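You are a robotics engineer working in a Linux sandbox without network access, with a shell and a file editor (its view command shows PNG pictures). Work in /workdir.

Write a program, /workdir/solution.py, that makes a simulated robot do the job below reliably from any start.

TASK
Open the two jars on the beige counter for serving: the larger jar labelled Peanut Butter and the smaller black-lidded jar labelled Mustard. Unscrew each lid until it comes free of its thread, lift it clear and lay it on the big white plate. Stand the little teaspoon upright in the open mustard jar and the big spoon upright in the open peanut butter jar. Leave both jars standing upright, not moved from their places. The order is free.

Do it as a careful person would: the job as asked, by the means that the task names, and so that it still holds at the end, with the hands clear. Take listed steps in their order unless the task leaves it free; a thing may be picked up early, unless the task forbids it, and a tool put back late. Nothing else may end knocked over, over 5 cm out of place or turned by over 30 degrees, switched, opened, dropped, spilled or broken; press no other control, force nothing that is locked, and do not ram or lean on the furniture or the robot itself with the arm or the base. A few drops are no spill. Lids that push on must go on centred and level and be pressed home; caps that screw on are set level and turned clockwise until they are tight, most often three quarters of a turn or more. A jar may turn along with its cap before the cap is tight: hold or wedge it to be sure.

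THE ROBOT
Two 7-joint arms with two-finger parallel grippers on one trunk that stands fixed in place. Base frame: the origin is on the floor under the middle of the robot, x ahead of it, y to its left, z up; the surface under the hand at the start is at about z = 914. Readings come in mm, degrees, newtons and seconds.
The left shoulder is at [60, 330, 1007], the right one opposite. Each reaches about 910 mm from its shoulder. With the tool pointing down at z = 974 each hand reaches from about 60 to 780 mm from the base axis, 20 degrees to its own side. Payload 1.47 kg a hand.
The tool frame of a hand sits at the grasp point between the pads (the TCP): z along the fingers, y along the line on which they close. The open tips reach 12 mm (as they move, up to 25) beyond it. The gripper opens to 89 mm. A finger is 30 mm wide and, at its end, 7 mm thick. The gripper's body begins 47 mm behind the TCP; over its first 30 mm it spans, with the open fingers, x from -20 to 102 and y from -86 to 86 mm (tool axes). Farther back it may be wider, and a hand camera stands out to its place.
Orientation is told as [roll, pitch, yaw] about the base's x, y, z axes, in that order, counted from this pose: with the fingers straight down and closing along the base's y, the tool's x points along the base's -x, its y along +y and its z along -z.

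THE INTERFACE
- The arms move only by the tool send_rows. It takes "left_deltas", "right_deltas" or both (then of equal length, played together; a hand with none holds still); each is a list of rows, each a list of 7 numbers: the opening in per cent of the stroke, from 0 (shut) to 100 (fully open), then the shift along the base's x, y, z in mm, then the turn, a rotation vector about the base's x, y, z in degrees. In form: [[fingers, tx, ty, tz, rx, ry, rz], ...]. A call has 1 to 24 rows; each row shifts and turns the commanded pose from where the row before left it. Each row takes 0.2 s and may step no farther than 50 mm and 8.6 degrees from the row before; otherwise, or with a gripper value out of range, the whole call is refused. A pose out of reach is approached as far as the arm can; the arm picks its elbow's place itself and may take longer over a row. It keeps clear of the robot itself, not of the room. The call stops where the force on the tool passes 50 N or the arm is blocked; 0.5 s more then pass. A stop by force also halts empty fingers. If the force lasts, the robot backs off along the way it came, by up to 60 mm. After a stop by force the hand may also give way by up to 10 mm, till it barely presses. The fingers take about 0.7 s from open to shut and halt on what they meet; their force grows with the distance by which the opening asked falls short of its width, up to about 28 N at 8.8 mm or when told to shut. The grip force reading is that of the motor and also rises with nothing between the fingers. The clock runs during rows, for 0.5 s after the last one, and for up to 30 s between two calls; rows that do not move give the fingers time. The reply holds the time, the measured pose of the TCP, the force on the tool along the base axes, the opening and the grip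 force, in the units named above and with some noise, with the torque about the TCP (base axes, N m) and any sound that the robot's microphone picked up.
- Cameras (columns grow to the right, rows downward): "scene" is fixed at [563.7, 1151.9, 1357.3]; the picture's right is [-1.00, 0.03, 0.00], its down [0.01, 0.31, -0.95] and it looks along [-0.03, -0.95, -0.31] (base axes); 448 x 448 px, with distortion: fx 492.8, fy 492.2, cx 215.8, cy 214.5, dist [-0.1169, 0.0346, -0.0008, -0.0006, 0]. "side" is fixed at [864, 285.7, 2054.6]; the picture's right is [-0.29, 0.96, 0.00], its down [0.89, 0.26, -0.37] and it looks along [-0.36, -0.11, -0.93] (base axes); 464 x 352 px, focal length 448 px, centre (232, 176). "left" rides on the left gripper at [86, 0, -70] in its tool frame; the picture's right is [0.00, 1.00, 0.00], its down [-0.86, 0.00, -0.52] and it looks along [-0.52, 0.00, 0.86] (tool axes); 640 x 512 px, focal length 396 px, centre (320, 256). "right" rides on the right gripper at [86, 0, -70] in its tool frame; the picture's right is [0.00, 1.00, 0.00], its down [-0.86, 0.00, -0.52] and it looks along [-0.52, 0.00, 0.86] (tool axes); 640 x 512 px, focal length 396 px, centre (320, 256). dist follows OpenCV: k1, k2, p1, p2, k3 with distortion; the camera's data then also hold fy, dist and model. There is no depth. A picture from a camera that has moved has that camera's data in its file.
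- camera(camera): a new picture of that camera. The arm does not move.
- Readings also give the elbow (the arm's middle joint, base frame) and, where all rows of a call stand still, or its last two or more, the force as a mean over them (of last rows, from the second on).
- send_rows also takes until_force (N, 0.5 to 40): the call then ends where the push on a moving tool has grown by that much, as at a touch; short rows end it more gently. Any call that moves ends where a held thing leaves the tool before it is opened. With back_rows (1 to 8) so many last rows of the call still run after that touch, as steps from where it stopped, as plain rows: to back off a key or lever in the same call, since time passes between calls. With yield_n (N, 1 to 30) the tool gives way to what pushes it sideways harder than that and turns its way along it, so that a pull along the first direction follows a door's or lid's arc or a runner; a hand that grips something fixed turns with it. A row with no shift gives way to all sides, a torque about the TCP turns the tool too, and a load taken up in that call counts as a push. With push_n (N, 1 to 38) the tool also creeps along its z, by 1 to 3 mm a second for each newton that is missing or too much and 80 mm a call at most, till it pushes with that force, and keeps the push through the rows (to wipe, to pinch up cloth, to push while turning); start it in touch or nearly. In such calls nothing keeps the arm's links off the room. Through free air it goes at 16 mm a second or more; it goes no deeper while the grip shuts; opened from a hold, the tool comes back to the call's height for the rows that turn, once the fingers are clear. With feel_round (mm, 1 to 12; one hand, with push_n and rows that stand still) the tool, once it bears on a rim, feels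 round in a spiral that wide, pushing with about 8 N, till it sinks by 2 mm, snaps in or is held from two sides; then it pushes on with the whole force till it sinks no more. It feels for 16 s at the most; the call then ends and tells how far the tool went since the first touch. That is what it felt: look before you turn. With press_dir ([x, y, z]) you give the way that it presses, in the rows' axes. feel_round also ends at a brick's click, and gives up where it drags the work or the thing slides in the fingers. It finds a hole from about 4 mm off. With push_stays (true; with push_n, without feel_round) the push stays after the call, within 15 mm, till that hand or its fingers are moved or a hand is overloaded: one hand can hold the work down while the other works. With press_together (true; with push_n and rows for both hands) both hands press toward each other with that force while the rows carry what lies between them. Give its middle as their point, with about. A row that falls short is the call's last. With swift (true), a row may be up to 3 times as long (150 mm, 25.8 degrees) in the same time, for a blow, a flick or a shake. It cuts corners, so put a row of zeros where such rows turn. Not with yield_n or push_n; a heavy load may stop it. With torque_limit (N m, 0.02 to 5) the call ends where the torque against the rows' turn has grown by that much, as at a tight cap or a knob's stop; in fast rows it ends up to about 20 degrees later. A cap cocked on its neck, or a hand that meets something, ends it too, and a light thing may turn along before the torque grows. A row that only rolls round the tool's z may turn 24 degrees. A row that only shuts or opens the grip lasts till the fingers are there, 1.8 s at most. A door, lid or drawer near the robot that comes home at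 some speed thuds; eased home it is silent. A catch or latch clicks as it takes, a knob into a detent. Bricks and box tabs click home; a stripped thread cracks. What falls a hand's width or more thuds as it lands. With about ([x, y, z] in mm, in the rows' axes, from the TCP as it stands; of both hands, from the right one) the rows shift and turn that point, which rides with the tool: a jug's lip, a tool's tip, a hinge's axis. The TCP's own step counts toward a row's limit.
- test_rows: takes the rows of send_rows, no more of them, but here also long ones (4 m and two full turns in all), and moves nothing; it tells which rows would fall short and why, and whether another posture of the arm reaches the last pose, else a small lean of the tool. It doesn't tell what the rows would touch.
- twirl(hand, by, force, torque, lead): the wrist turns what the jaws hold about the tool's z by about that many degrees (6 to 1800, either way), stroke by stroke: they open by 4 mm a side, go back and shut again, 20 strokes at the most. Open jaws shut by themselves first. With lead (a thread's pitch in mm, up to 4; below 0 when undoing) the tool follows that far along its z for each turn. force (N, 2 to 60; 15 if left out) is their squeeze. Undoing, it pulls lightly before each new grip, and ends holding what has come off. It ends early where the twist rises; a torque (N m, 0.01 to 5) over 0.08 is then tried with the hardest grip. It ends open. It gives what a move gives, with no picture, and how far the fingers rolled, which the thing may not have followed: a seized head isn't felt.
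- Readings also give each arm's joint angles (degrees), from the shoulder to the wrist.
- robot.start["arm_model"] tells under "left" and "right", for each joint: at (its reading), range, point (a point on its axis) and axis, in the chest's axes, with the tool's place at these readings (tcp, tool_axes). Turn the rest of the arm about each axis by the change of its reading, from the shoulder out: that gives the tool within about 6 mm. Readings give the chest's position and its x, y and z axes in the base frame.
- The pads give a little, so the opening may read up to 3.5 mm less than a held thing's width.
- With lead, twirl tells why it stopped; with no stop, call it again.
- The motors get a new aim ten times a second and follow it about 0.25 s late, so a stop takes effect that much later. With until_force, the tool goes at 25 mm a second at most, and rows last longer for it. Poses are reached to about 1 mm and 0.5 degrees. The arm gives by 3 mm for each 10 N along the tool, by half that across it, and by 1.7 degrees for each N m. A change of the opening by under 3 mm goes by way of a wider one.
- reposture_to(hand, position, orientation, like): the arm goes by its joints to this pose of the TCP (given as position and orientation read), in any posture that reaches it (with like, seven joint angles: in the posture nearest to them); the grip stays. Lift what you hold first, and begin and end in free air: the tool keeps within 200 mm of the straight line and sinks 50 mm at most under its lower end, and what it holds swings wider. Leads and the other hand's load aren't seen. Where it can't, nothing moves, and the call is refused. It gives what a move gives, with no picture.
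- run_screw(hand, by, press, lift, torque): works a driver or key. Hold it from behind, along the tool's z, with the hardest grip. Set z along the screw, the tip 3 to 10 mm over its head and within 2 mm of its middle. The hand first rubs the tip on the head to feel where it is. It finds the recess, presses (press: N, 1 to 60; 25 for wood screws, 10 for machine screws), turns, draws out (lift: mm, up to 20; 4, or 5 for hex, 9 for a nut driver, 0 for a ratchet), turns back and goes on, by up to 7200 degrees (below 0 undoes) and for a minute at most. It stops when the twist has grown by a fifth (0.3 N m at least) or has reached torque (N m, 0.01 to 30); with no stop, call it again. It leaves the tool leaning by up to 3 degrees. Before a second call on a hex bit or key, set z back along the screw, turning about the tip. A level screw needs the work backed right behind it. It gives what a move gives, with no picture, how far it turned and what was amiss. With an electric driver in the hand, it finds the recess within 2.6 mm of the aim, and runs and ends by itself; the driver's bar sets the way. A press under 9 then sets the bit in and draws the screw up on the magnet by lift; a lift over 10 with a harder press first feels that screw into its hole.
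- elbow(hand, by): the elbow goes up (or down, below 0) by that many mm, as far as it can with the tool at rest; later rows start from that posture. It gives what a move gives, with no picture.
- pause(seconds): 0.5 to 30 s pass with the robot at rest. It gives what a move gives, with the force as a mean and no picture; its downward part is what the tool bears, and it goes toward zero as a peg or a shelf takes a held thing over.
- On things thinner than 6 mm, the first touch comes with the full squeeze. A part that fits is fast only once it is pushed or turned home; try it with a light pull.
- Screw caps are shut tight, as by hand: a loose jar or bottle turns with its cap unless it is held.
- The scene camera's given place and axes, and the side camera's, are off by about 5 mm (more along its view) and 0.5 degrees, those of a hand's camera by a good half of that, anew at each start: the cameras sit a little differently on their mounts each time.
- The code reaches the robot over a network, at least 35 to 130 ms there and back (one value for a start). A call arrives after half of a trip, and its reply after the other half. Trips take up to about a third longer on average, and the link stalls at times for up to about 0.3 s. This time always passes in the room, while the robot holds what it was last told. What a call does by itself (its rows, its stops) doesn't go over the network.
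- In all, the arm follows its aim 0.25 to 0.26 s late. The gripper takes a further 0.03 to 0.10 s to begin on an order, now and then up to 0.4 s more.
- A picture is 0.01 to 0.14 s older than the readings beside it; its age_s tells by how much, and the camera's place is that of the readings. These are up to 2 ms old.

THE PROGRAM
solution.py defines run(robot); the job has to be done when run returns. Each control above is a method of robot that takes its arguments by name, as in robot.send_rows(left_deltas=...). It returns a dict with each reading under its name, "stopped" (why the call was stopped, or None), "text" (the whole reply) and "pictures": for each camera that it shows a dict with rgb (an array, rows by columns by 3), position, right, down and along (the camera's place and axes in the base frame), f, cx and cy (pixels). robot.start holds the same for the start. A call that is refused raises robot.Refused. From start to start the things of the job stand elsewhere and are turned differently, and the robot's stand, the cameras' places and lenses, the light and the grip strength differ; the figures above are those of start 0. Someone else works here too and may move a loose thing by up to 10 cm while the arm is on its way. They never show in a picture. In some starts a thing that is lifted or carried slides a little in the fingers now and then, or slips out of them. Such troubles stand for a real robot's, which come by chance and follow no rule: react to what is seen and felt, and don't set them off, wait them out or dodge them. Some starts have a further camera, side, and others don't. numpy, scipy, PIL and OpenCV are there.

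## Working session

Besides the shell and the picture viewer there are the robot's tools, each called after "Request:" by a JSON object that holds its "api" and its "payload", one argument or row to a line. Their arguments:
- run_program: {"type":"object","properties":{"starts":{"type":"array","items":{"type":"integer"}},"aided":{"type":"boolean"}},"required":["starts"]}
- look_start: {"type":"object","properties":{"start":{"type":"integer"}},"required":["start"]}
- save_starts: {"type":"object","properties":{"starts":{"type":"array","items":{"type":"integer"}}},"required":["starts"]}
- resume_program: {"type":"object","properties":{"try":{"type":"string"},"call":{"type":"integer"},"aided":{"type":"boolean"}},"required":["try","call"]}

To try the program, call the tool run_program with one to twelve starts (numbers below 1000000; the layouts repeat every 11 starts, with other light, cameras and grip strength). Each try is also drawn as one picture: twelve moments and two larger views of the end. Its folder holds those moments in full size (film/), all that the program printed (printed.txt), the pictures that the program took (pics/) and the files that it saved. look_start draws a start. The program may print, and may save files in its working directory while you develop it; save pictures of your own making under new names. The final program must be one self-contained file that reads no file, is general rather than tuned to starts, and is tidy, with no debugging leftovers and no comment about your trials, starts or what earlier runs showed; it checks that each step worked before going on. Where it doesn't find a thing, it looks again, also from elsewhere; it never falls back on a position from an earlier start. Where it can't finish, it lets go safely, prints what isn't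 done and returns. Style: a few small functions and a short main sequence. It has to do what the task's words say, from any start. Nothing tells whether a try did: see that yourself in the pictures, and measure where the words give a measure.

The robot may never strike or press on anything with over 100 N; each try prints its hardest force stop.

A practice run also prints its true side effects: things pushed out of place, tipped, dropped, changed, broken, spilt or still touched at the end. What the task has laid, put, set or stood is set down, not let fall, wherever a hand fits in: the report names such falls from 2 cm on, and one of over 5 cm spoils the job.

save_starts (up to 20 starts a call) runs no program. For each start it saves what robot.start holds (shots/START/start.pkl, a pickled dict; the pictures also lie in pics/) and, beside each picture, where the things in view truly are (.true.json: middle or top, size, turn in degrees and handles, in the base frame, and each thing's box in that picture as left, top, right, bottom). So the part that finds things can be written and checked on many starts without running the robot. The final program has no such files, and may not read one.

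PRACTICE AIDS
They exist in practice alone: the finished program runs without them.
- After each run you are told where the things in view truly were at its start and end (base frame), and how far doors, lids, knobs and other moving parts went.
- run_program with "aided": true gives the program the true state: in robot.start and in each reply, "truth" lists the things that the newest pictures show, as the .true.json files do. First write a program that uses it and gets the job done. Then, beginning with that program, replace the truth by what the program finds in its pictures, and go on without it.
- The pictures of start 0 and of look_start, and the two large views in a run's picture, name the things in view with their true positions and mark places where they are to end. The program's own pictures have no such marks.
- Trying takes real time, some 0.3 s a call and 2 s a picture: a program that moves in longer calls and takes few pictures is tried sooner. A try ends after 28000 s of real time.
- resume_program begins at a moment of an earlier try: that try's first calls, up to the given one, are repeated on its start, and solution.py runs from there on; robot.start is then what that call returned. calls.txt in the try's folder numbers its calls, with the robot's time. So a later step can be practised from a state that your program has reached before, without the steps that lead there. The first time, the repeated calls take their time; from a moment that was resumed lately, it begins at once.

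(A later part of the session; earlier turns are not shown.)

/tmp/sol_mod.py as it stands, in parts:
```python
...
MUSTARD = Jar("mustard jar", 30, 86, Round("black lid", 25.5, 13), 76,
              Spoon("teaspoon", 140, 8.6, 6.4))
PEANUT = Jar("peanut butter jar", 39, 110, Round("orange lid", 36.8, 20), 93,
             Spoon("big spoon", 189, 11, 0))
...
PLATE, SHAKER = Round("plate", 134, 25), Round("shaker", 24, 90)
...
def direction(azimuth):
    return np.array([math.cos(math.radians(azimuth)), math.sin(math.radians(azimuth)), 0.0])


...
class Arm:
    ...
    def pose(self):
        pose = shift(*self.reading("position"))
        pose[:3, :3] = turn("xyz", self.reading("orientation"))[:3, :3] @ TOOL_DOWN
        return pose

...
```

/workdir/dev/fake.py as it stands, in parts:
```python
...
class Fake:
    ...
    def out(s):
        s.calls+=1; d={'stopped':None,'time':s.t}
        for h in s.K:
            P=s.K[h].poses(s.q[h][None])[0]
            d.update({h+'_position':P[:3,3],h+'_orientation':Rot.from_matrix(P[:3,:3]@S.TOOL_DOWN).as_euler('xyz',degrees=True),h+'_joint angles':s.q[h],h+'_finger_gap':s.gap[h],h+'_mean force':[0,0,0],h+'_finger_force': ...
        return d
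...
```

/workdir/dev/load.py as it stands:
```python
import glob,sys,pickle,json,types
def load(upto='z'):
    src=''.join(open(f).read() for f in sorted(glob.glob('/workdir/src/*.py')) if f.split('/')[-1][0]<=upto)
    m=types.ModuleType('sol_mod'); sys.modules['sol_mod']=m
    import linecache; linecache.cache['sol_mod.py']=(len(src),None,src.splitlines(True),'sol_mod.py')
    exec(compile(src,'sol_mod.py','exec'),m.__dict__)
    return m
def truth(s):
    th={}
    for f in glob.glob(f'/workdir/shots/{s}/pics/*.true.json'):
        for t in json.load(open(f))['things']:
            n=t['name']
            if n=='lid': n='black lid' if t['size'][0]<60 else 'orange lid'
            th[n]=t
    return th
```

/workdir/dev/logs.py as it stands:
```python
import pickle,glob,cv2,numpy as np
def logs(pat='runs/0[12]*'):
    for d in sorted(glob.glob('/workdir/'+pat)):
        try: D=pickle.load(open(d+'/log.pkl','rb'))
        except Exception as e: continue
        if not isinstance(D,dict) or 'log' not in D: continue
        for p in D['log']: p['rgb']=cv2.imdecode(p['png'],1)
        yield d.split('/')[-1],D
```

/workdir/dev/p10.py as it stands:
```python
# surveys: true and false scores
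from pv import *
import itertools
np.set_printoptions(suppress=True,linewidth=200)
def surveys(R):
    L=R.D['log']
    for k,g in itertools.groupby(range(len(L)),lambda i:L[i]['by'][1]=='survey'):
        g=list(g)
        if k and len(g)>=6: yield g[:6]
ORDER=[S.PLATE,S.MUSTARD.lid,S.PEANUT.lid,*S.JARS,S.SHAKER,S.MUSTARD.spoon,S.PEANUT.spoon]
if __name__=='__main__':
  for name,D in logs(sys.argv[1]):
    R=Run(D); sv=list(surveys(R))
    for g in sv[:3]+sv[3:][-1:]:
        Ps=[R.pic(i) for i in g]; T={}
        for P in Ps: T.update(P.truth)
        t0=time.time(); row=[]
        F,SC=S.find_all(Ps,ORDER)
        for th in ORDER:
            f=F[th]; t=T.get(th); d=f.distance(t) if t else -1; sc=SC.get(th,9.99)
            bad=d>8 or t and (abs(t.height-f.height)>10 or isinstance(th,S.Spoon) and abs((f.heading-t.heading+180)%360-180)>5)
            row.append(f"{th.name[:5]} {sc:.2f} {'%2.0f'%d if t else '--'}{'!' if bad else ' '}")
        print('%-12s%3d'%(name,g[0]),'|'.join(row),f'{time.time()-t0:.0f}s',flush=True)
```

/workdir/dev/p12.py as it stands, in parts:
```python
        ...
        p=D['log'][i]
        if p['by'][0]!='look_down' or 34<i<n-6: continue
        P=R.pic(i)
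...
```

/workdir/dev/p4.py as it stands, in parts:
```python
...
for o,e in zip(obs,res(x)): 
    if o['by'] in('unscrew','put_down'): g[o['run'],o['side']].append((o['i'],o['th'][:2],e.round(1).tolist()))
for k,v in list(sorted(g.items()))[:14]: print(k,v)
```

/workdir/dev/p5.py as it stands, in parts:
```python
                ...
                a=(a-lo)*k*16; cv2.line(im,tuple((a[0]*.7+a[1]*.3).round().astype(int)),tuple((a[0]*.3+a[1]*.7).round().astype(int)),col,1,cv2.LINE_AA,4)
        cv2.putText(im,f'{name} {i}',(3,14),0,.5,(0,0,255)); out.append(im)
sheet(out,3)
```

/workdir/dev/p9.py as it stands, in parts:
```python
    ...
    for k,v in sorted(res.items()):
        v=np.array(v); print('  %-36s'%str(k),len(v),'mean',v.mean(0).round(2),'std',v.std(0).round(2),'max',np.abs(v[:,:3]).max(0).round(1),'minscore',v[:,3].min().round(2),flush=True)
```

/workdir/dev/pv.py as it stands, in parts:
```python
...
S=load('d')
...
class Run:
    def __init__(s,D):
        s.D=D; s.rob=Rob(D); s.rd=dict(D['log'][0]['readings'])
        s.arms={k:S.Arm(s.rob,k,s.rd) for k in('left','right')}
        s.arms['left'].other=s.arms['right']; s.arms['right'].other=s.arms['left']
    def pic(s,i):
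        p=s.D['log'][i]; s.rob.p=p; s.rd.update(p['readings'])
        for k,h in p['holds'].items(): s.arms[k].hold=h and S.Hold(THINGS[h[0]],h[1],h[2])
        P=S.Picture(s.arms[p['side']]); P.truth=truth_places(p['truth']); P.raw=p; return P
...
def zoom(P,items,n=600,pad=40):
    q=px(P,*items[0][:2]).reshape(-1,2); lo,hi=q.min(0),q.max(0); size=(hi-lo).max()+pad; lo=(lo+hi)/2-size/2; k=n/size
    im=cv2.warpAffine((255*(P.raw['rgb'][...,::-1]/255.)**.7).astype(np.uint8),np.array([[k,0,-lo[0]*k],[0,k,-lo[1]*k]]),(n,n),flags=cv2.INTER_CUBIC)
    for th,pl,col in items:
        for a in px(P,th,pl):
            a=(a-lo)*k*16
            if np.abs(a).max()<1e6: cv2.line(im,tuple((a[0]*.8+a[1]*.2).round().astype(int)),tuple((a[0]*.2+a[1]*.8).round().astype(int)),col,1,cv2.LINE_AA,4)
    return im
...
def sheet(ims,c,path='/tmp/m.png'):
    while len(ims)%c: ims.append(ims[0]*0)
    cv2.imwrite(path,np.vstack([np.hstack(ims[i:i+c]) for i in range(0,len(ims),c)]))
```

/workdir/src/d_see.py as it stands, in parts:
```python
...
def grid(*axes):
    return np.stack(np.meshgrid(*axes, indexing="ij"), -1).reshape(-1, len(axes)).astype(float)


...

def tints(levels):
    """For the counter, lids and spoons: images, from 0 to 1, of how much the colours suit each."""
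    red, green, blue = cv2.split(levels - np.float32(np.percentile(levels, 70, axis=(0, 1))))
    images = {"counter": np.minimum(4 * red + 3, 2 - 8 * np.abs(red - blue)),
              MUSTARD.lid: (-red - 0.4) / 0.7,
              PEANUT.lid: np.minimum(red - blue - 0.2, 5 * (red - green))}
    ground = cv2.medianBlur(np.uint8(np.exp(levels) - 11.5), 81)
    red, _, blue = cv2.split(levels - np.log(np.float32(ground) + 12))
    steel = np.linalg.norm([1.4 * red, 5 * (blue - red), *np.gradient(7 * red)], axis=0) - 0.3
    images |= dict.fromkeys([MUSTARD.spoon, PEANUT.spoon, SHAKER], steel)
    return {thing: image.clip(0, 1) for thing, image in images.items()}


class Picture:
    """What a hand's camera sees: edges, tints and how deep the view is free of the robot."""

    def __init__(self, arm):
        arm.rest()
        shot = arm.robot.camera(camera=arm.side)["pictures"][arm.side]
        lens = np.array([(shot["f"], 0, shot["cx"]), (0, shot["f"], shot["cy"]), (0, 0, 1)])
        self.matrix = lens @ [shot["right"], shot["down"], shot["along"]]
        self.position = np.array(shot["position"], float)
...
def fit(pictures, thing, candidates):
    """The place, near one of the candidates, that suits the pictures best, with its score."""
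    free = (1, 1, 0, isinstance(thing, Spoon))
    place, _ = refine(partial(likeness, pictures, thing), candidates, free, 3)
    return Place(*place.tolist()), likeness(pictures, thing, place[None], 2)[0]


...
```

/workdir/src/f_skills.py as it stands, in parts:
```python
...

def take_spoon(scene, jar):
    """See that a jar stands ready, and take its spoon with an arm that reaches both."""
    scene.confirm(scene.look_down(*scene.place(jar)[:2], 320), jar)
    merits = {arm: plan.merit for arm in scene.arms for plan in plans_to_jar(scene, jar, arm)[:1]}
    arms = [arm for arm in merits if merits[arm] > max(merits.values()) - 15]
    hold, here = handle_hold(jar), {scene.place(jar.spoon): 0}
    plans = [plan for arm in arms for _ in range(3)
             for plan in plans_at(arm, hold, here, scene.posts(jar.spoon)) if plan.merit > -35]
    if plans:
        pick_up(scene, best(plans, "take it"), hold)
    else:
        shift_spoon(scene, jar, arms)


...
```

View /tmp/m.png

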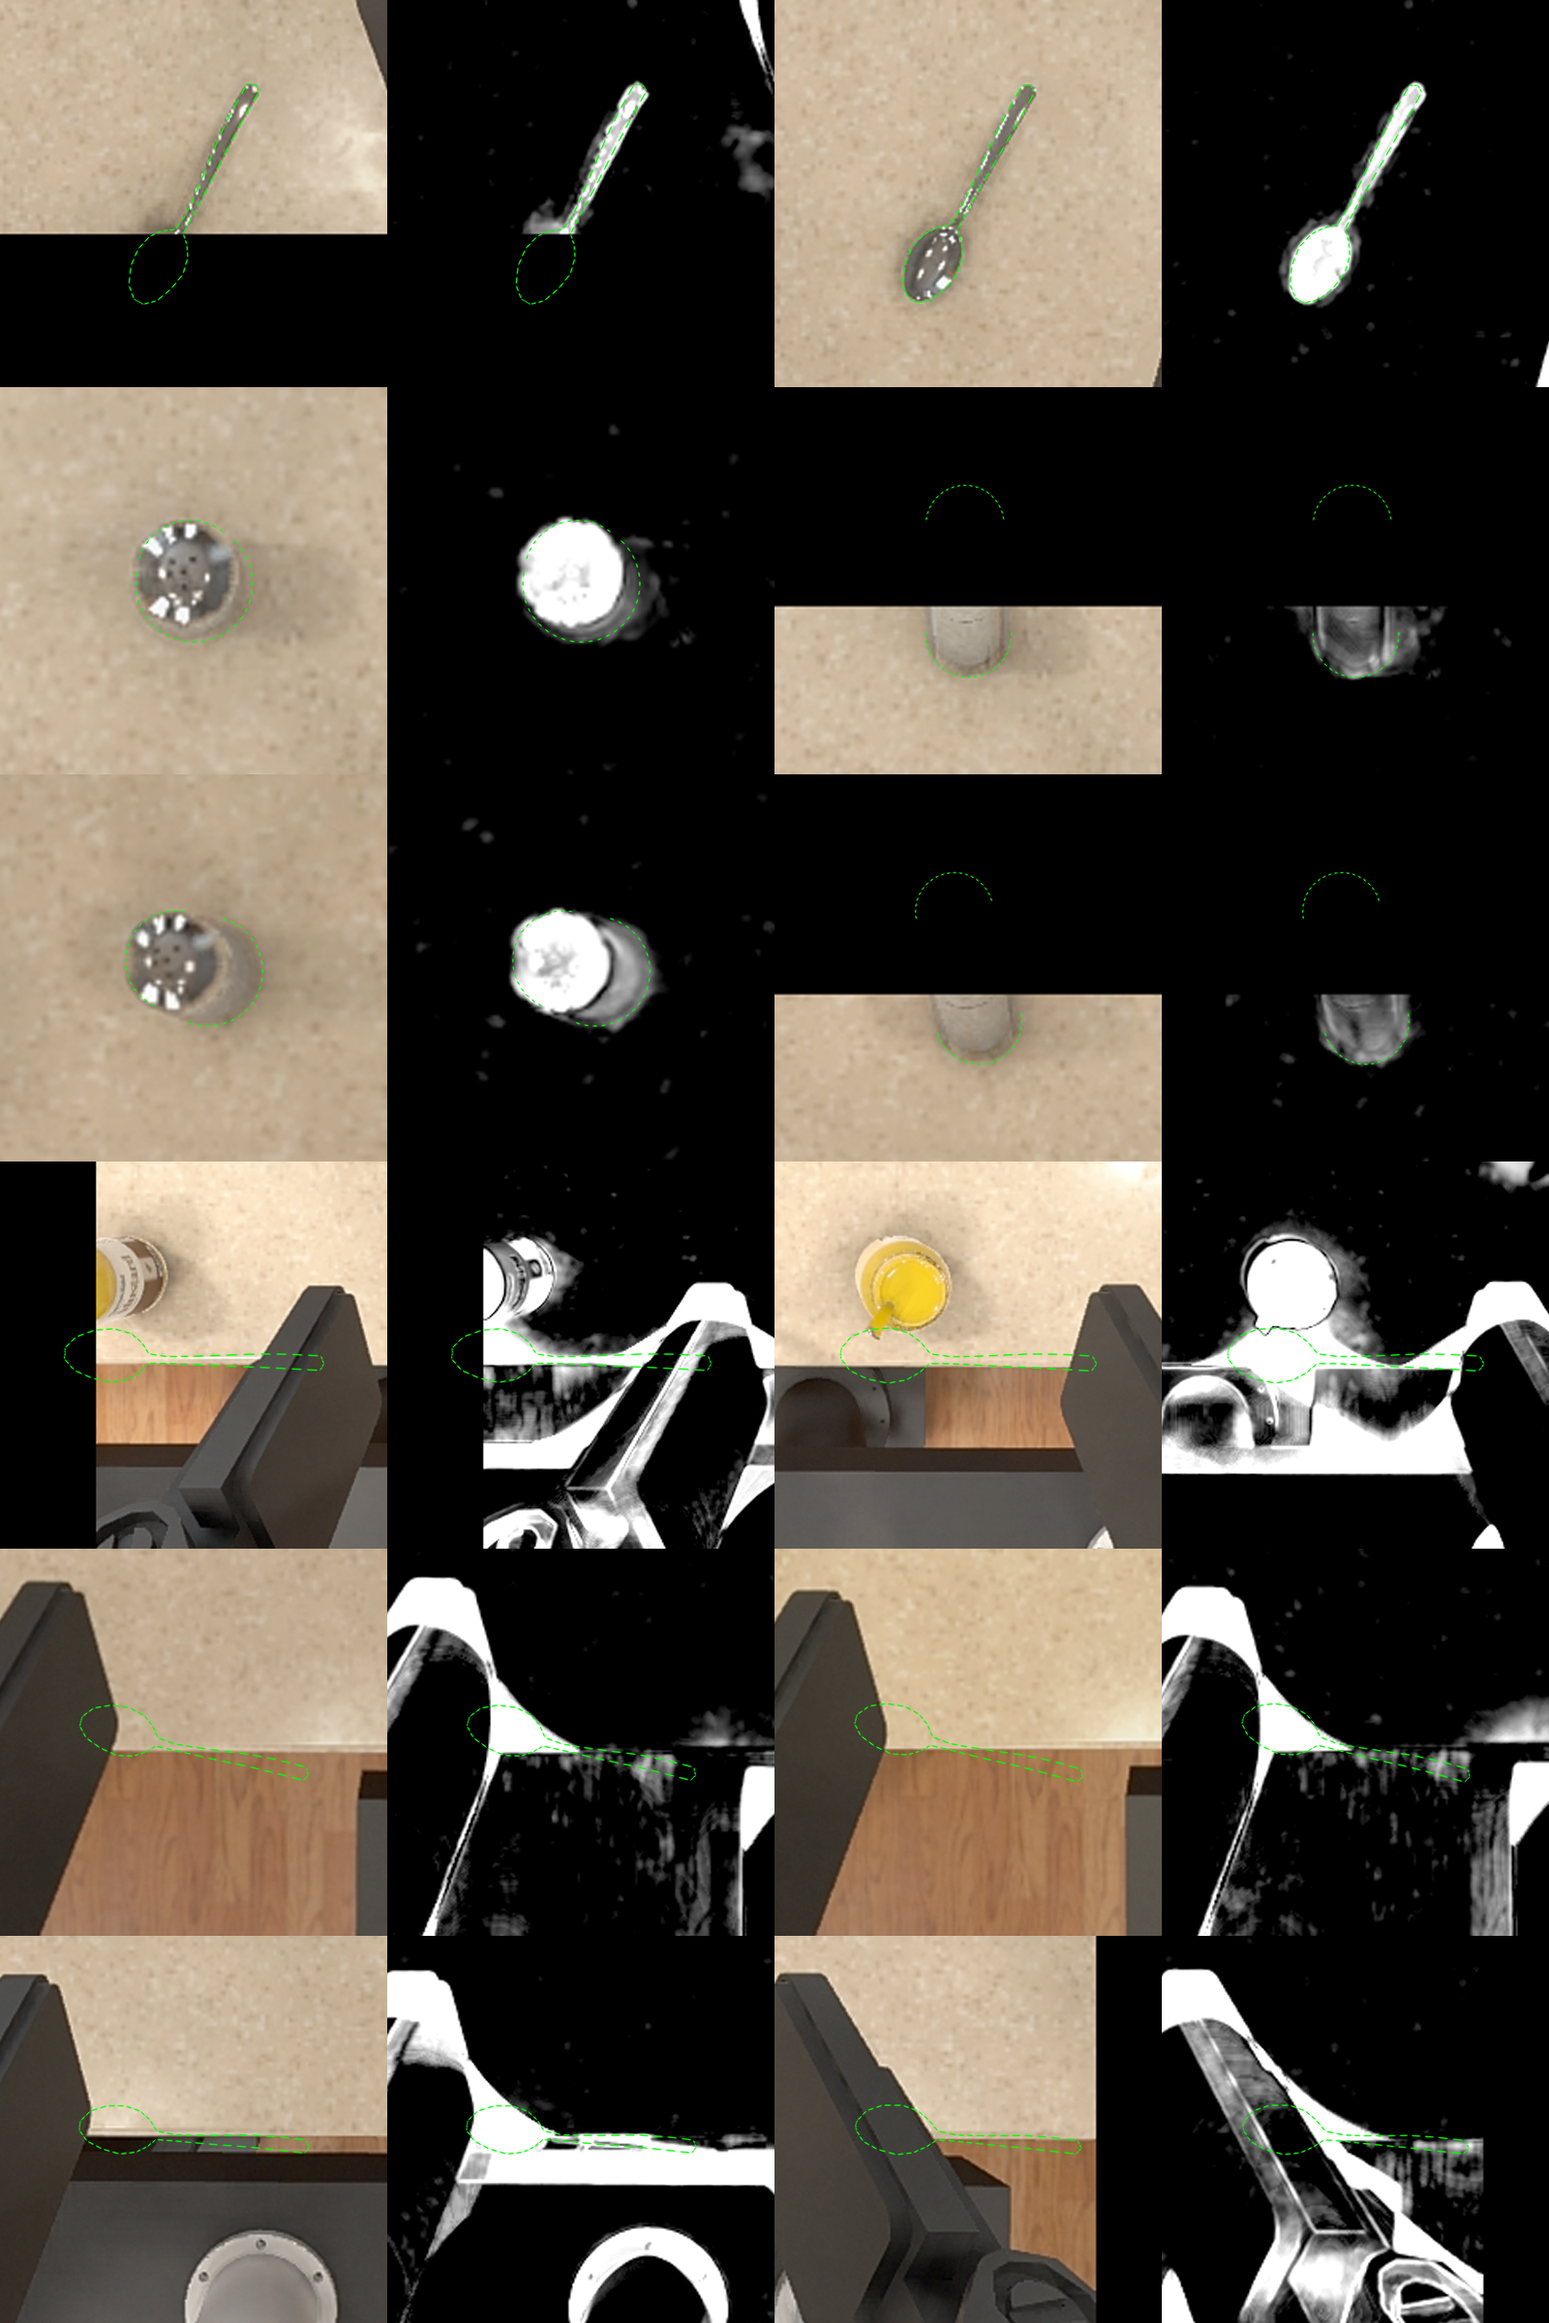

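```bash
cd /workdir; python - <<'E'
p='src/d_see.py'; s=open(p).read()
a=s.index("def tints"); b=s.index("class Picture")
s=s[:a]+'''def tints(levels):
    """Images, from 0 to 1, of how well the colours suit the counter and the things on it."""
    usual = np.float32(np.percentile(levels, 70, axis=(0, 1)))
    red, green, blue = cv2.split(levels - usual)
    images = {"counter": np.minimum(4 * red + 3, 2 - 8 * np.abs(red - blue)),
              MUSTARD.lid: (-red - 0.4) / 0.7,
              PEANUT.lid: np.minimum(red - blue - 0.2, 5 * (red - green))}
    lit = np.where(blue[..., None] > -0.5, levels, usual)
    red, _, blue = cv2.split(levels - cv2.medianBlur(np.uint8(40 * lit + 0.5), 81) / np.float32(40))
    steel = np.linalg.norm([1.4 * red, 5 * (blue - red), *np.gradient(7 * red)], axis=0) - 0.3
    images |= dict.fromkeys([MUSTARD.spoon, PEANUT.spoon, SHAKER], steel)
    return {thing: image.clip(0, 1) for thing, image in images.items()}


'''+s[b:]
s=s.replace("""    red, _, blue = cv2.split(levels - cv2.medianBlur(np.uint8(40 * lit + 0.5), 81) / np.float32(40))
""","""    ground = cv2.medianBlur(np.uint8(np.exp(lit) - 11.5), 81)
    red, _, blue = cv2.split(levels - np.log(np.float32(ground) + 12))
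""")
open(p,'w').write(s)
E
cd dev; cat > p2.py <<'E'
from pv import *
from collections import defaultdict
np.set_printoptions(suppress=True,linewidth=200)
def target(P):
    by=P.raw['by']; a=P.raw['side']; r=P.raw['readings']; xy=np.array(r[a+'_position'][:2])
    def nearest(ths): 
        ths=[t for t in ths if t in P.truth]
        return min(ths,key=lambda t:np.hypot(*(np.array(P.truth[t][:2])-xy))) if ths else None
    lids=[j.lid for j in S.JARS]; sp=[j.spoon for j in S.JARS]
    if by[0]=='unscrew': return nearest([l for l in lids if l in P.truth and P.truth[l].height>50])
    if by[0]=='lay_lid': return nearest([S.PLATE])
    if by[0] in('put_down','pick_up'): return nearest(lids if 'lay_lid' in by else lids+sp)
    if by[0]=='look_down' and by[1]=='take_spoon':
        xy=P.position[:2]+P.matrix[2,:2]*320; return nearest(S.JARS)
if __name__=='__main__':
  out=[]; res=defaultdict(list); rng=np.random.default_rng(0)
  for name,D in logs(sys.argv[1]):
    R=Run(D)
    for i,p in enumerate(D['log']):
        if p['by'][1]=='survey' and i>1: continue
        P=R.pic(i); th=target(P)
        if th is None: continue
        t=P.truth[th]; sp=isinstance(th,S.Spoon)
        c=S.grid(range(-24,25,3),range(-24,25,3),[0],range(-20,21,4) if sp else [0])+t+rng.uniform(-4,4,4)*(1,1,0,sp)
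        f,sc=S.fit([P],th,c)
        e=np.array(f)-t; pose=R.arms[p['side']].pose
        u=S.direction(t.heading)[:2] if sp else -pose[:2,0]/np.linalg.norm(pose[:2,0])
        el=np.array([e[:2]@u,e[:2]@(-u[1],u[0]),e[3]*sp])
        # best score with the thing 60 mm and more away
        fs=max(S.fit([P],th,c+(*(S.direction(a)[:2]*(75+getattr(th,'length',0)/3)),0,0))[1] for a in rng.uniform(0,360,1))
        key=(th.name,'' if sp else p['by'][0]); res[key].append((*el,sc,fs))
        if np.abs(el).max()>3 or sc<.3 and th!=S.PLATE: print(name,i,key,el.round(1),round(sc,2)); out.append(zoom(P,[(th,t,(0,255,0)),(th,f,(255,0,255))],400)); cv2.putText(out[-1],f'{name} {i}',(3,14),0,.5,(0,0,255))
  for k,v in sorted(res.items()):
    v=np.array(v); print('%-36s'%str(k),len(v),'mean',v.mean(0)[:4].round(2),'std',v.std(0)[:3].round(2),'max',np.abs(v[:,:3]).max(0).round(1),'minscore',v[:,3].min().round(2),'false',v[:,4].max().round(2))
  if out: sheet(out[:16],4)
E
export OMP_NUM_THREADS=1 OPENBLAS_NUM_THREADS=1; python p10.py 'runs/024_start[2678]' > /tmp/a.txt & python p2.py 'runs/0[23][48]*'; wait; cat /tmp/a.txt
```

```text
024_start0 18 ('big spoon', '') [ 4.1 -0.1  0.3] 0.46
024_start1 15 ('teaspoon', '') [ 5.5 -0.4  0.4] 0.48
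024_start1 21 ('big spoon', '') [3.3 0.2 0.1] 0.48
024_start2 18 ('big spoon', '') [ 3.  -0.9 -0.2] 0.46
024_start3 15 ('teaspoon', '') [ 3.7 -0.8  0.7] 0.47
024_start5 15 ('teaspoon', '') [ 4.5 -1.7  0.3] 0.49
024_start5 23 ('teaspoon', '') [ 3.9 -0.5 -0.8] 0.41
024_start5 53 ('big spoon', '') [-13.8  -0.3  -0.2] 0.42
024_start6 15 ('teaspoon', '') [ 3.2 -1.4  0.8] 0.38
024_start6 18 ('big spoon', '') [ 3.4 -0.3 -0.4] 0.45
024_start7 23 ('teaspoon', '') [ 3.1 -0.5  1.1] 0.51
024_start8 15 ('teaspoon', '') [ 3.7 -0.1 -0.5] 0.51
024_start8 23 ('teaspoon', '') [ 3.4 -0.9 -0.1] 0.51
024_start8 25 ('peanut butter jar', 'look_down') [-1.1 -0.6  0. ] 0.28
024_start8 26 ('big spoon', '') [3.8 0.4 0.1] 0.4
024_start8 33 ('peanut butter jar', 'look_down') [-0.8 -0.5  0. ] 0.27
024_start8 34 ('big spoon', '') [-6.4 -0.5 -1.8] 0.37
024_start9 31 ('teaspoon', '') [4.5 0.7 1.2] 0.53
024_start9 34 ('big spoon', '') [ 3.6  0.3 -0.5] 0.38
038_start0 18 ('big spoon', '') [ 3.7 -0.5  0.3] 0.46
038_start1 15 ('teaspoon', '') [ 5.  -0.1  0.6] 0.48
038_start1 17 ('peanut butter jar', 'look_down') [0.3 0.6 0. ] 0.3
038_start1 25 ('peanut butter jar', 'look_down') [0.1 0.1 0. ] 0.3
038_start1 49 ('peanut butter jar', 'look_down') [0.1 0.3 0. ] 0.3
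038_start1 50 ('big spoon', '') [-0.9 -2.4 -3.3] 0.37
038_start1 57 ('peanut butter jar', 'look_down') [0.1 0.4 0. ] 0.3
038_start5 15 ('teaspoon', '') [ 4.9 -1.8  0.1] 0.5
038_start5 23 ('teaspoon', '') [ 3.4 -2.3  0.6] 0.39
038_start5 31 ('teaspoon', '') [ 5.3 -2.  -1.4] 0.54
038_start5 39 ('teaspoon', '') [ 3.3 -2.   0.6] 0.41
038_start5 47 ('teaspoon', '') [ 4.  -1.1  0.4] 0.52
038_start5 50 ('teaspoon', '') [ 5.3 -1.6  1.2] 0.5
038_start5 58 ('teaspoon', '') [-6.3 -1.3  0.2] 0.49
038_start5 66 ('teaspoon', '') [-7.  -0.8  0.7] 0.48
038_start9 15 ('teaspoon', '') [3.2 0.4 0. ] 0.54
038_start9 18 ('big spoon', '') [ 4.3  0.1 -0.5] 0.37
('big spoon', '')                    34 mean [ 1.23 -0.53 -0.66  0.43] std [3.27 0.78 1.07] max [13.8  2.4  3.3] minscore 0.37 false 0.15
('black lid', 'put_down')            15 mean [ 0.98 -0.14  0.    0.64] std [0.78 0.34 0.  ] max [1.9 0.6 0. ] minscore 0.52 false 0.03
('black lid', 'unscrew')             30 mean [ 0.88 -0.17  0.    0.58] std [0.83 0.47 0.  ] max [1.9 1.2 0. ] minscore 0.41 false 0.32
('mustard jar', 'look_down')         29 mean [ 0.21 -0.58  0.    0.35] std [0.79 0.79 0.  ] max [1.8 2.2 0. ] minscore 0.32 false 0.09
('orange lid', 'put_down')           15 mean [-0.37 -0.02  0.    0.55] std [0.7  0.29 0.  ] max [1.5 0.5 0. ] minscore 0.38 false 0.05
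('orange lid', 'unscrew')            30 mean [-0.43  0.01  0.    0.59] std [0.7  0.39 0.  ] max [1.4 0.8 0. ] minscore 0.46 false 0.09
('peanut butter jar', 'look_down')   29 mean [-0.09 -0.04  0.    0.33] std [0.4  0.47 0.  ] max [1.1 1.3 0. ] minscore 0.27 false 0.1
('plate', 'lay_lid')                 30 mean [-0.16 -0.14  0.    0.18] std [0.59 0.57 0.  ] max [1.2 1.4 0. ] minscore 0.12 false 0.05
('teaspoon', '')                     31 mean [ 2.63 -0.62  0.23  0.5 ] std [2.72 0.83 0.59] max [7.  2.3 1.4] minscore 0.38 false 0.07
024_start2    0 plate 0.31  1 |black 0.66  1 |orang 0.55  1 |musta 9.99  1 |peanu 9.99  1 |shake 0.39  1 |teasp 0.55  1 |big s 0.49  0  25s
024_start2   20 plate 0.31  1 |black 0.66  2 |orang 0.54  2 |musta 0.32  2 |peanu 0.29  2 |shake 0.38  1 |teasp 0.14 -- |big s 0.11 --  30s
024_start6    0 plate 0.28  2 |black 0.63  1 |orang 0.48  1 |musta 9.99  1 |peanu 9.99  1 |shake 0.44  2 |teasp 0.44  4 |big s 0.37  0  20s
024_start6   20 plate 0.29  2 |black 0.62  2 |orang 0.48  2 |musta 0.30  3 |peanu 0.22  1 |shake 0.44  3 |teasp 0.17 -- |big s 0.12 --  26s
024_start7    0 plate 0.29  2 |black 0.72  1 |orang 0.46  2 |musta 9.99  1 |peanu 9.99  2 |shake 0.56 647!|teasp 0.51  4 |big s 0.30 711! 18s
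024_start7   16 plate 0.30  3 |black 0.63  4 |orang 0.40  1 |musta 0.33  1 |peanu 0.25  2 |shake 0.58 646!|teasp 0.50  3 |big s 0.30 747! 23s
024_start7   31 plate 0.31  3 |black 0.65  4 |orang 0.40  1 |musta 0.33  3 |peanu 0.25  2 |shake 0.48  3 |teasp 0.19 -- |big s 0.12 --  23s
024_start8    0 plate 0.27  1 |black 0.60  0 |orang 0.56  2 |musta 9.99  0 |peanu 9.99  2 |shake 0.38  2 |teasp 0.55  2 |big s 0.44  0  20s
024_start8   16 plate 0.27  1 |black 0.64  1 |orang 0.43  2 |musta 0.21  2 |peanu 0.25  1 |shake 0.39  1 |teasp 0.55  1 |big s 0.45  0  31s
024_start8   27 plate 0.26  1 |black 0.64  1 |orang 0.43  2 |musta 0.31  2 |peanu 0.25  1 |shake 0.40  1 |teasp 0.23 -- |big s 0.41  0  30s
024_start8   36 plate 0.27  1 |black 0.60  1 |orang 0.41  0 |musta 0.32  2 |peanu 0.26  1 |shake 0.38  2 |teasp 0.14 -- |big s 0.13 --  30s
```

```bash
cd /workdir && wc -l src/*.py && cat src/a_head.py src/b_arm.py
```

```text
  130 src/a_head.py
  211 src/b_arm.py
  228 src/c_plan.py
  250 src/d_see.py
  109 src/e_scene.py
  350 src/f_skills.py
   59 src/g_main.py
 1337 total
"""Open the two jars, lay their lids on the plate and stand a spoon in each jar.

One hand holds a jar from the side while the other unscrews its lid from above. Things are
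found with the hand cameras, and every motion is planned on a ball model of the arms.
Lengths are in mm and angles in degrees; a pose is a 4 x 4 matrix in the base frame.
"""
import itertools
import math
import warnings
from collections import Counter
from contextlib import suppress
from dataclasses import dataclass, replace
from functools import partial
from typing import NamedTuple

import cv2
import numpy as np
from scipy.sparse.csgraph import dijkstra
from scipy.spatial.distance import cdist
from scipy.spatial.transform import Rotation

COUNTER = 914.0
OPEN = 89.0
WELL_RADIUS, WELL_FLOOR, JAR_FLOOR = 79, 6, 4


@dataclass(frozen=True)
class Round:
    name: str
    radius: float
    height: float

    def balls(self):
        return np.array([(0, 0, self.height / 2, self.radius)])


@dataclass(frozen=True)
class Spoon:
    """A spoon with the width of its handle and the opening at which that is held."""
    name: str
    length: float
    width: float
    opening: float

    def balls(self):
        return np.array([(-82, 0, 2, 12), (-50, 0, 4, 12), (-17, 0, 8, 12), (17, 0, 12, 12),
                         (52, 0, 8, 16), (78, 0, 8, 16)]) * self.length / 189


@dataclass(frozen=True)
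class Jar(Round):
    lid: Round
    lid_seat: float
    spoon: Spoon


MUSTARD = Jar("mustard jar", 30, 86, Round("black lid", 25.5, 13), 76,
              Spoon("teaspoon", 140, 8.6, 6.4))
PEANUT = Jar("peanut butter jar", 39, 110, Round("orange lid", 36.8, 20), 93,
             Spoon("big spoon", 189, 11, 0))
JARS = (MUSTARD, PEANUT)
PLATE, SHAKER = Round("plate", 134, 25), Round("shaker", 24, 90)


class Place(NamedTuple):
    """Where the underside of a thing is, above the counter; a spoon heads toward its bowl."""
    x: float
    y: float
    height: float = 0.0
    heading: float = 0.0

    @property
    def frame(self):
        return shift(self.x, self.y, COUNTER + self.height) @ turn("z", self.heading)

    def distance(self, other):
        return math.dist(self[:2], other[:2])

    def moved(self, way, azimuth, spin=0):
        x, y, _ = way * direction(azimuth)
        return Place(self.x + x, self.y + y, self.height, self.heading + spin)


class Trouble(Exception):
    """A step did not work out."""


# ---------------------------------------------------------------- geometry

def direction(azimuth):
    return np.array([math.cos(math.radians(azimuth)), math.sin(math.radians(azimuth)), 0.0])


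def shift(x=0.0, y=0.0, z=0.0):
    pose = np.eye(4)
    pose[:3, 3] = x, y, z
    return pose


def turn(axis, angle):
    pose = np.eye(4)
    pose[:3, :3] = Rotation.from_euler(axis, angle, degrees=True).as_matrix()
    return pose


def aim(azimuth, pitch):
    """Tool turned so that the fingers point to azimuth, pitch below level, camera on top."""
    return turn("zyz", (180, pitch + 90, azimuth))


def apply(pose, points):
    return points @ np.swapaxes(pose[..., :3, :3], -1, -2) + pose[..., None, :3, 3]


def move_balls(pose, balls):
    return np.column_stack([apply(pose, balls[:, :3]), balls[:, 3]])


def step_between(start, end):
    """Shift and rotation vector, in base axes, that lead from one pose to another."""
    spin = end[..., :3, :3] @ np.swapaxes(start[..., :3, :3], -1, -2)
    return np.concatenate([end[..., :3, 3] - start[..., :3, 3],
                           Rotation.from_matrix(spin).as_rotvec(degrees=True)], -1)


def tip_reach(gap):
    """How far the finger tips stand beyond the TCP at an opening."""
    return math.sqrt(55 ** 2 - (gap / 2 - 9) ** 2) - 30


# ---------------------------------------------------------------- the arms

# Capsules (link, end, end, radius) of the right arm stretched upward, from its shoulder.
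CAPSULES = [
    (0, (0, 0, -120), (0, 0, 0), 56), (0, (0, 0, 0), (0, 80, 0), 52),
    (1, (0, 85, 0), (0, 75, 90), 46), (1, (0, 75, 90), (0, 0, 160), 48),
    (2, (0, 0, 190), (0, 0, 250), 48), (2, (52, 10, 293), (52, -65, 293), 48),
    (3, (52, -70, 293), (-25, -60, 360), 44), (3, (-25, -40, 365), (-25, 0, 400), 46),
    (4, (-25, 0, 420), (-25, 0, 495), 44), (4, (-25, -20, 500), (-25, -65, 570), 32),
    (4, (-25, -65, 600), (-25, -65, 640), 34), (5, (-25, -50, 635), (-25, 20, 635), 42),
    (5, (-50, 0, 645), (-101, 0, 630), 42), (5, (-101, 0, 660), (-101, 0, 690), 42)]
# Balls (x, y, z, radius) of the hand in the tool frame: body, box at its back, camera.
HAND = [(4, y, -68, 24) for y in (-28, 0, 28)] + [
    (2, -22, -95, 33), (2, 22, -95, 33), (0, -12, -128, 39), (0, 12, -128, 39),
    (0, -10, -162, 42), (0, 10, -162, 42), (92, 0, -78, 22), (60, 0, -104, 14)] + [
    (-42, y, z, 17) for y in (-9, 9) for z in (-85, -104)]
FINGER_BALLS = 8
FOLDED = 130
TOOL_DOWN = np.diag([-1.0, 1.0, -1.0])


def hand_balls(gap):
    """The hand's balls at an opening; those of the fingers come last."""
    tip, half = tip_reach(gap), gap / 2
    links = [(0, side * (half + y), tip - z, 13)
             for side in (-1, 1) for y, z in ((13, 42), (24, 58), (31, 74))]
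    fingers = [(x, side * (half + 6), tip - z, 9)
               for side in (-1, 1) for x in (-7, 7) for z in (8, 25)]
    return np.array(HAND + links + fingers, float)


class Kinematics:
    """Joint model of one arm, for many postures at a time."""

    def __init__(self, start, side):
        model, chest = start["arm_model"][side], np.array(start["chest position"])
        self.zero, self.limits = np.array(model["at"]), np.array(model["range"])
        self.points, self.axes = np.array(model["point"]) + chest, np.array(model["axis"])
        self.axes /= np.linalg.norm(self.axes, axis=1, keepdims=True)
        self.tool = shift(*(chest + model["tcp"]))
        self.tool[:3, :3] = Rotation.from_matrix(np.transpose(model["tool_axes"])).as_matrix()
        self.shoulder = self.points[0]
        self.mirror = 1 if side == "right" else -1
        balls = [(link, *point, radius) for link, a, b, radius in CAPSULES
                 for point in np.linspace(a, b, 2 + int(math.dist(a, b) / 45))]
        balls = np.array(balls)
        self.ball_links, self.ball_radii = balls[:, 0].astype(int), balls[:, 4]
        upright = balls[:, None, 1:4] * (1, self.mirror, 1) + self.shoulder
        self.ball_centres = apply(np.linalg.inv(self.links(np.zeros((1, 7)))[0, self.ball_links]),
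                                  upright)

    def links(self, joints):
        """Displacement of each link, (N, 7, 4, 4), for postures (N, 7)."""
        cross = np.cross(np.eye(3), self.axes[:, None])
        angle = np.radians(joints - self.zero)[..., None, None]
        frames = np.tile(np.eye(4), (len(joints), 7, 1, 1))
        frames[..., :3, :3] += np.sin(angle) * cross + (1 - np.cos(angle)) * (cross @ cross)
        frames[..., :3, 3] = self.points - (frames[..., :3, :3] @ self.points[..., None])[..., 0]
        for link in range(1, 7):
            frames[:, link] = frames[:, link - 1] @ frames[:, link]
        return frames

    def poses(self, joints):
        return self.links(joints)[:, 6] @ self.tool

    def solve(self, joints, targets, rounds):
        """Go from these postures to the target poses by least joint motion, as the arm does."""
        weights = np.repeat([1 / 1000, math.pi / 180], 3)
        for _ in range(rounds):
            frames = self.links(joints)
            tool = frames[:, 6] @ self.tool
            axes = (frames[..., :3, :3] @ self.axes[..., None])[..., 0]
            levers = tool[:, None, :3, 3] - apply(frames, self.points[:, None])[:, :, 0]
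            jacobian = np.concatenate([np.cross(axes, levers) / 1000, axes], 2)
            normal = np.swapaxes(jacobian, 1, 2) @ jacobian + 1e-4 * np.eye(6)
            miss = step_between(tool, targets) * weights
            change = np.degrees(jacobian @ np.linalg.solve(normal, miss[..., None]))[..., 0]
            change /= np.maximum(1, np.abs(change).max(1, keepdims=True) / 25)
            joints = np.clip(joints + change, *self.limits.T)
        miss = np.abs(step_between(self.poses(joints), targets)).max(1)
        return joints, miss < 0.5

    def seeds(self, targets, rng):
        """Random elbow-up postures that face the targets."""
        joints = rng.uniform((-25, 0, -45, 50, -150, -30, -150), (25, 55, 45, 130, 150, 150, 150),
                             (len(targets), 7))
        way = targets[:, :2, 3] - self.shoulder[:2]
        joints[:, 0] += self.mirror * np.degrees(np.arctan2(way[:, 1], way[:, 0]))
        return joints

    def balls(self, joints, gap, load=()):
        """Centres (N, M, 3) and radii (M) of the balls of the links, a load and the hand."""
        frames = self.links(joints)
        riding = np.vstack([np.reshape(load, (-1, 4)), hand_balls(gap)])
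        centres = np.concatenate([apply(frames[:, self.ball_links], self.ball_centres)[:, :, 0],
                                  apply(frames[:, 6] @ self.tool, riding[:, :3])], 1)
        return centres, np.concatenate([self.ball_radii, riding[:, 3]])

    def strain(self, joints):
        """Cost of postures that lie near a joint limit, at full stretch, folded or twisted."""
        spare = np.minimum(joints - self.limits[:, 0], self.limits[:, 1] - joints).min(-1)
        return (np.maximum(0, 14 - spare) ** 2 / 3 + np.maximum(0, 48 - joints[..., 3]) ** 2 / 14
                + np.maximum(0, joints[..., 3] - FOLDED + 5) / 2
                + np.maximum(0, 25 - np.abs(joints[..., 5])) / 2
                + np.maximum(0, np.abs(joints[..., 2]) - 25) / 8
                + np.maximum(0, np.abs(joints[..., 4]) - 110) / 12)


class Hold(NamedTuple):
    """A thing in a hand: the tool's pose in its frame, its width there and the opening to ask."""
    thing: object
    grip: np.ndarray
    width: float
    opening: float = 0.0


class Arm:
    """One arm of the robot: its readings, its commanded pose and its simple motions."""

    def __init__(self, robot, side, readings):
        self.robot, self.side, self.readings = robot, side, readings
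        self.model = Kinematics(robot.start, side)
        self.commanded, self.opening = self.pose, OPEN
        self.hold = self.other = None
        self.camera_fit = np.zeros(3), 0.0

    def reading(self, name):
        return np.array(self.readings[f"{self.side}_{name}"], float)

    @property
    def pose(self):
        pose = shift(*self.reading("position"))
        pose[:3, :3] = turn("xyz", self.reading("orientation"))[:3, :3] @ TOOL_DOWN
        return pose

    @property
    def joints(self):
        return self.reading("joint angles")

    @property
    def gap(self):
        return float(self.reading("finger_gap"))

    @property
    def load(self):
        """Balls around the held thing, in the tool frame."""
        if self.hold is None:
            return ()
        return move_balls(np.linalg.inv(self.hold.grip), self.hold.thing.balls())

    def feels(self, hold):
        """Whether the fingers press on something as wide as the thing of a hold."""
        return abs(self.gap - hold.width) < 4 and self.reading("finger_force") > 2.5

    def send(self, rows, **options):
        """Play rows; return why they were stopped, or None."""
        self.readings.update(self.robot.send_rows(**{f"{self.side}_deltas": rows}, **options))
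        if self.readings["stopped"]:
            self.commanded = self.pose
        return self.readings["stopped"]

    def follow(self, poses, speed=100, spin=35, **options):
        """Pass through the poses on straight lines, at speed mm and spin degrees a second."""
        rows = []
        for pose in poses:
            step = step_between(self.commanded, pose)
            seconds = max(np.linalg.norm(step[:3]) / speed, np.linalg.norm(step[3:]) / spin)
            count = max(1, math.ceil(seconds / 0.2))
            rows += [[100 * self.opening / OPEN, *(step / count).tolist()]] * count
            self.commanded = pose
        for first in range(0, len(rows), 24):
            stopped = self.send(rows[first:first + 24], **options)
            if stopped:
                return stopped
        return None

    def glide(self, *poses, **options):
        """Like follow, where nothing ought to be in the way."""
        stopped = self.follow(poses, **options)
        if stopped or np.linalg.norm(self.pose[:3, 3] - poses[-1][:3, 3]) > 8:
            raise Trouble(f"the {self.side} hand did not get through: {stopped}")

    def settle(self, pose):
        """Take out what the tool is still off a pose that it was sent to."""
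        self.rest()
        miss = pose[:3, 3] - self.pose[:3, 3]
        if np.linalg.norm(miss) > 0.8:
            self.follow([shift(*miss) @ self.commanded])

    def rest(self):
        """Stand still for a moment; return the mean force on the tool."""
        self.readings.update(self.robot.pause(seconds=0.5))
        return self.reading("mean force")

    def grip(self, opening):
        self.opening = min(opening, OPEN)
        self.send([[100 * self.opening / OPEN, 0, 0, 0, 0, 0, 0]])

    def swing(self, joints):
        """Go by the joints to a posture."""
        pose = self.model.poses(joints[None])[0]
        with warnings.catch_warnings(action="ignore"):
            angles = Rotation.from_matrix(pose[:3, :3] @ TOOL_DOWN).as_euler("xyz", degrees=True)
        self.readings.update(self.robot.reposture_to(
            hand=self.side, position=pose[:3, 3].tolist(), orientation=angles.tolist(),
            like=joints.tolist()))
        self.commanded = self.pose if self.readings["stopped"] else pose
        if self.readings["stopped"]:
            raise Trouble(f"the {self.side} arm was stopped: {self.readings['stopped']}")
```

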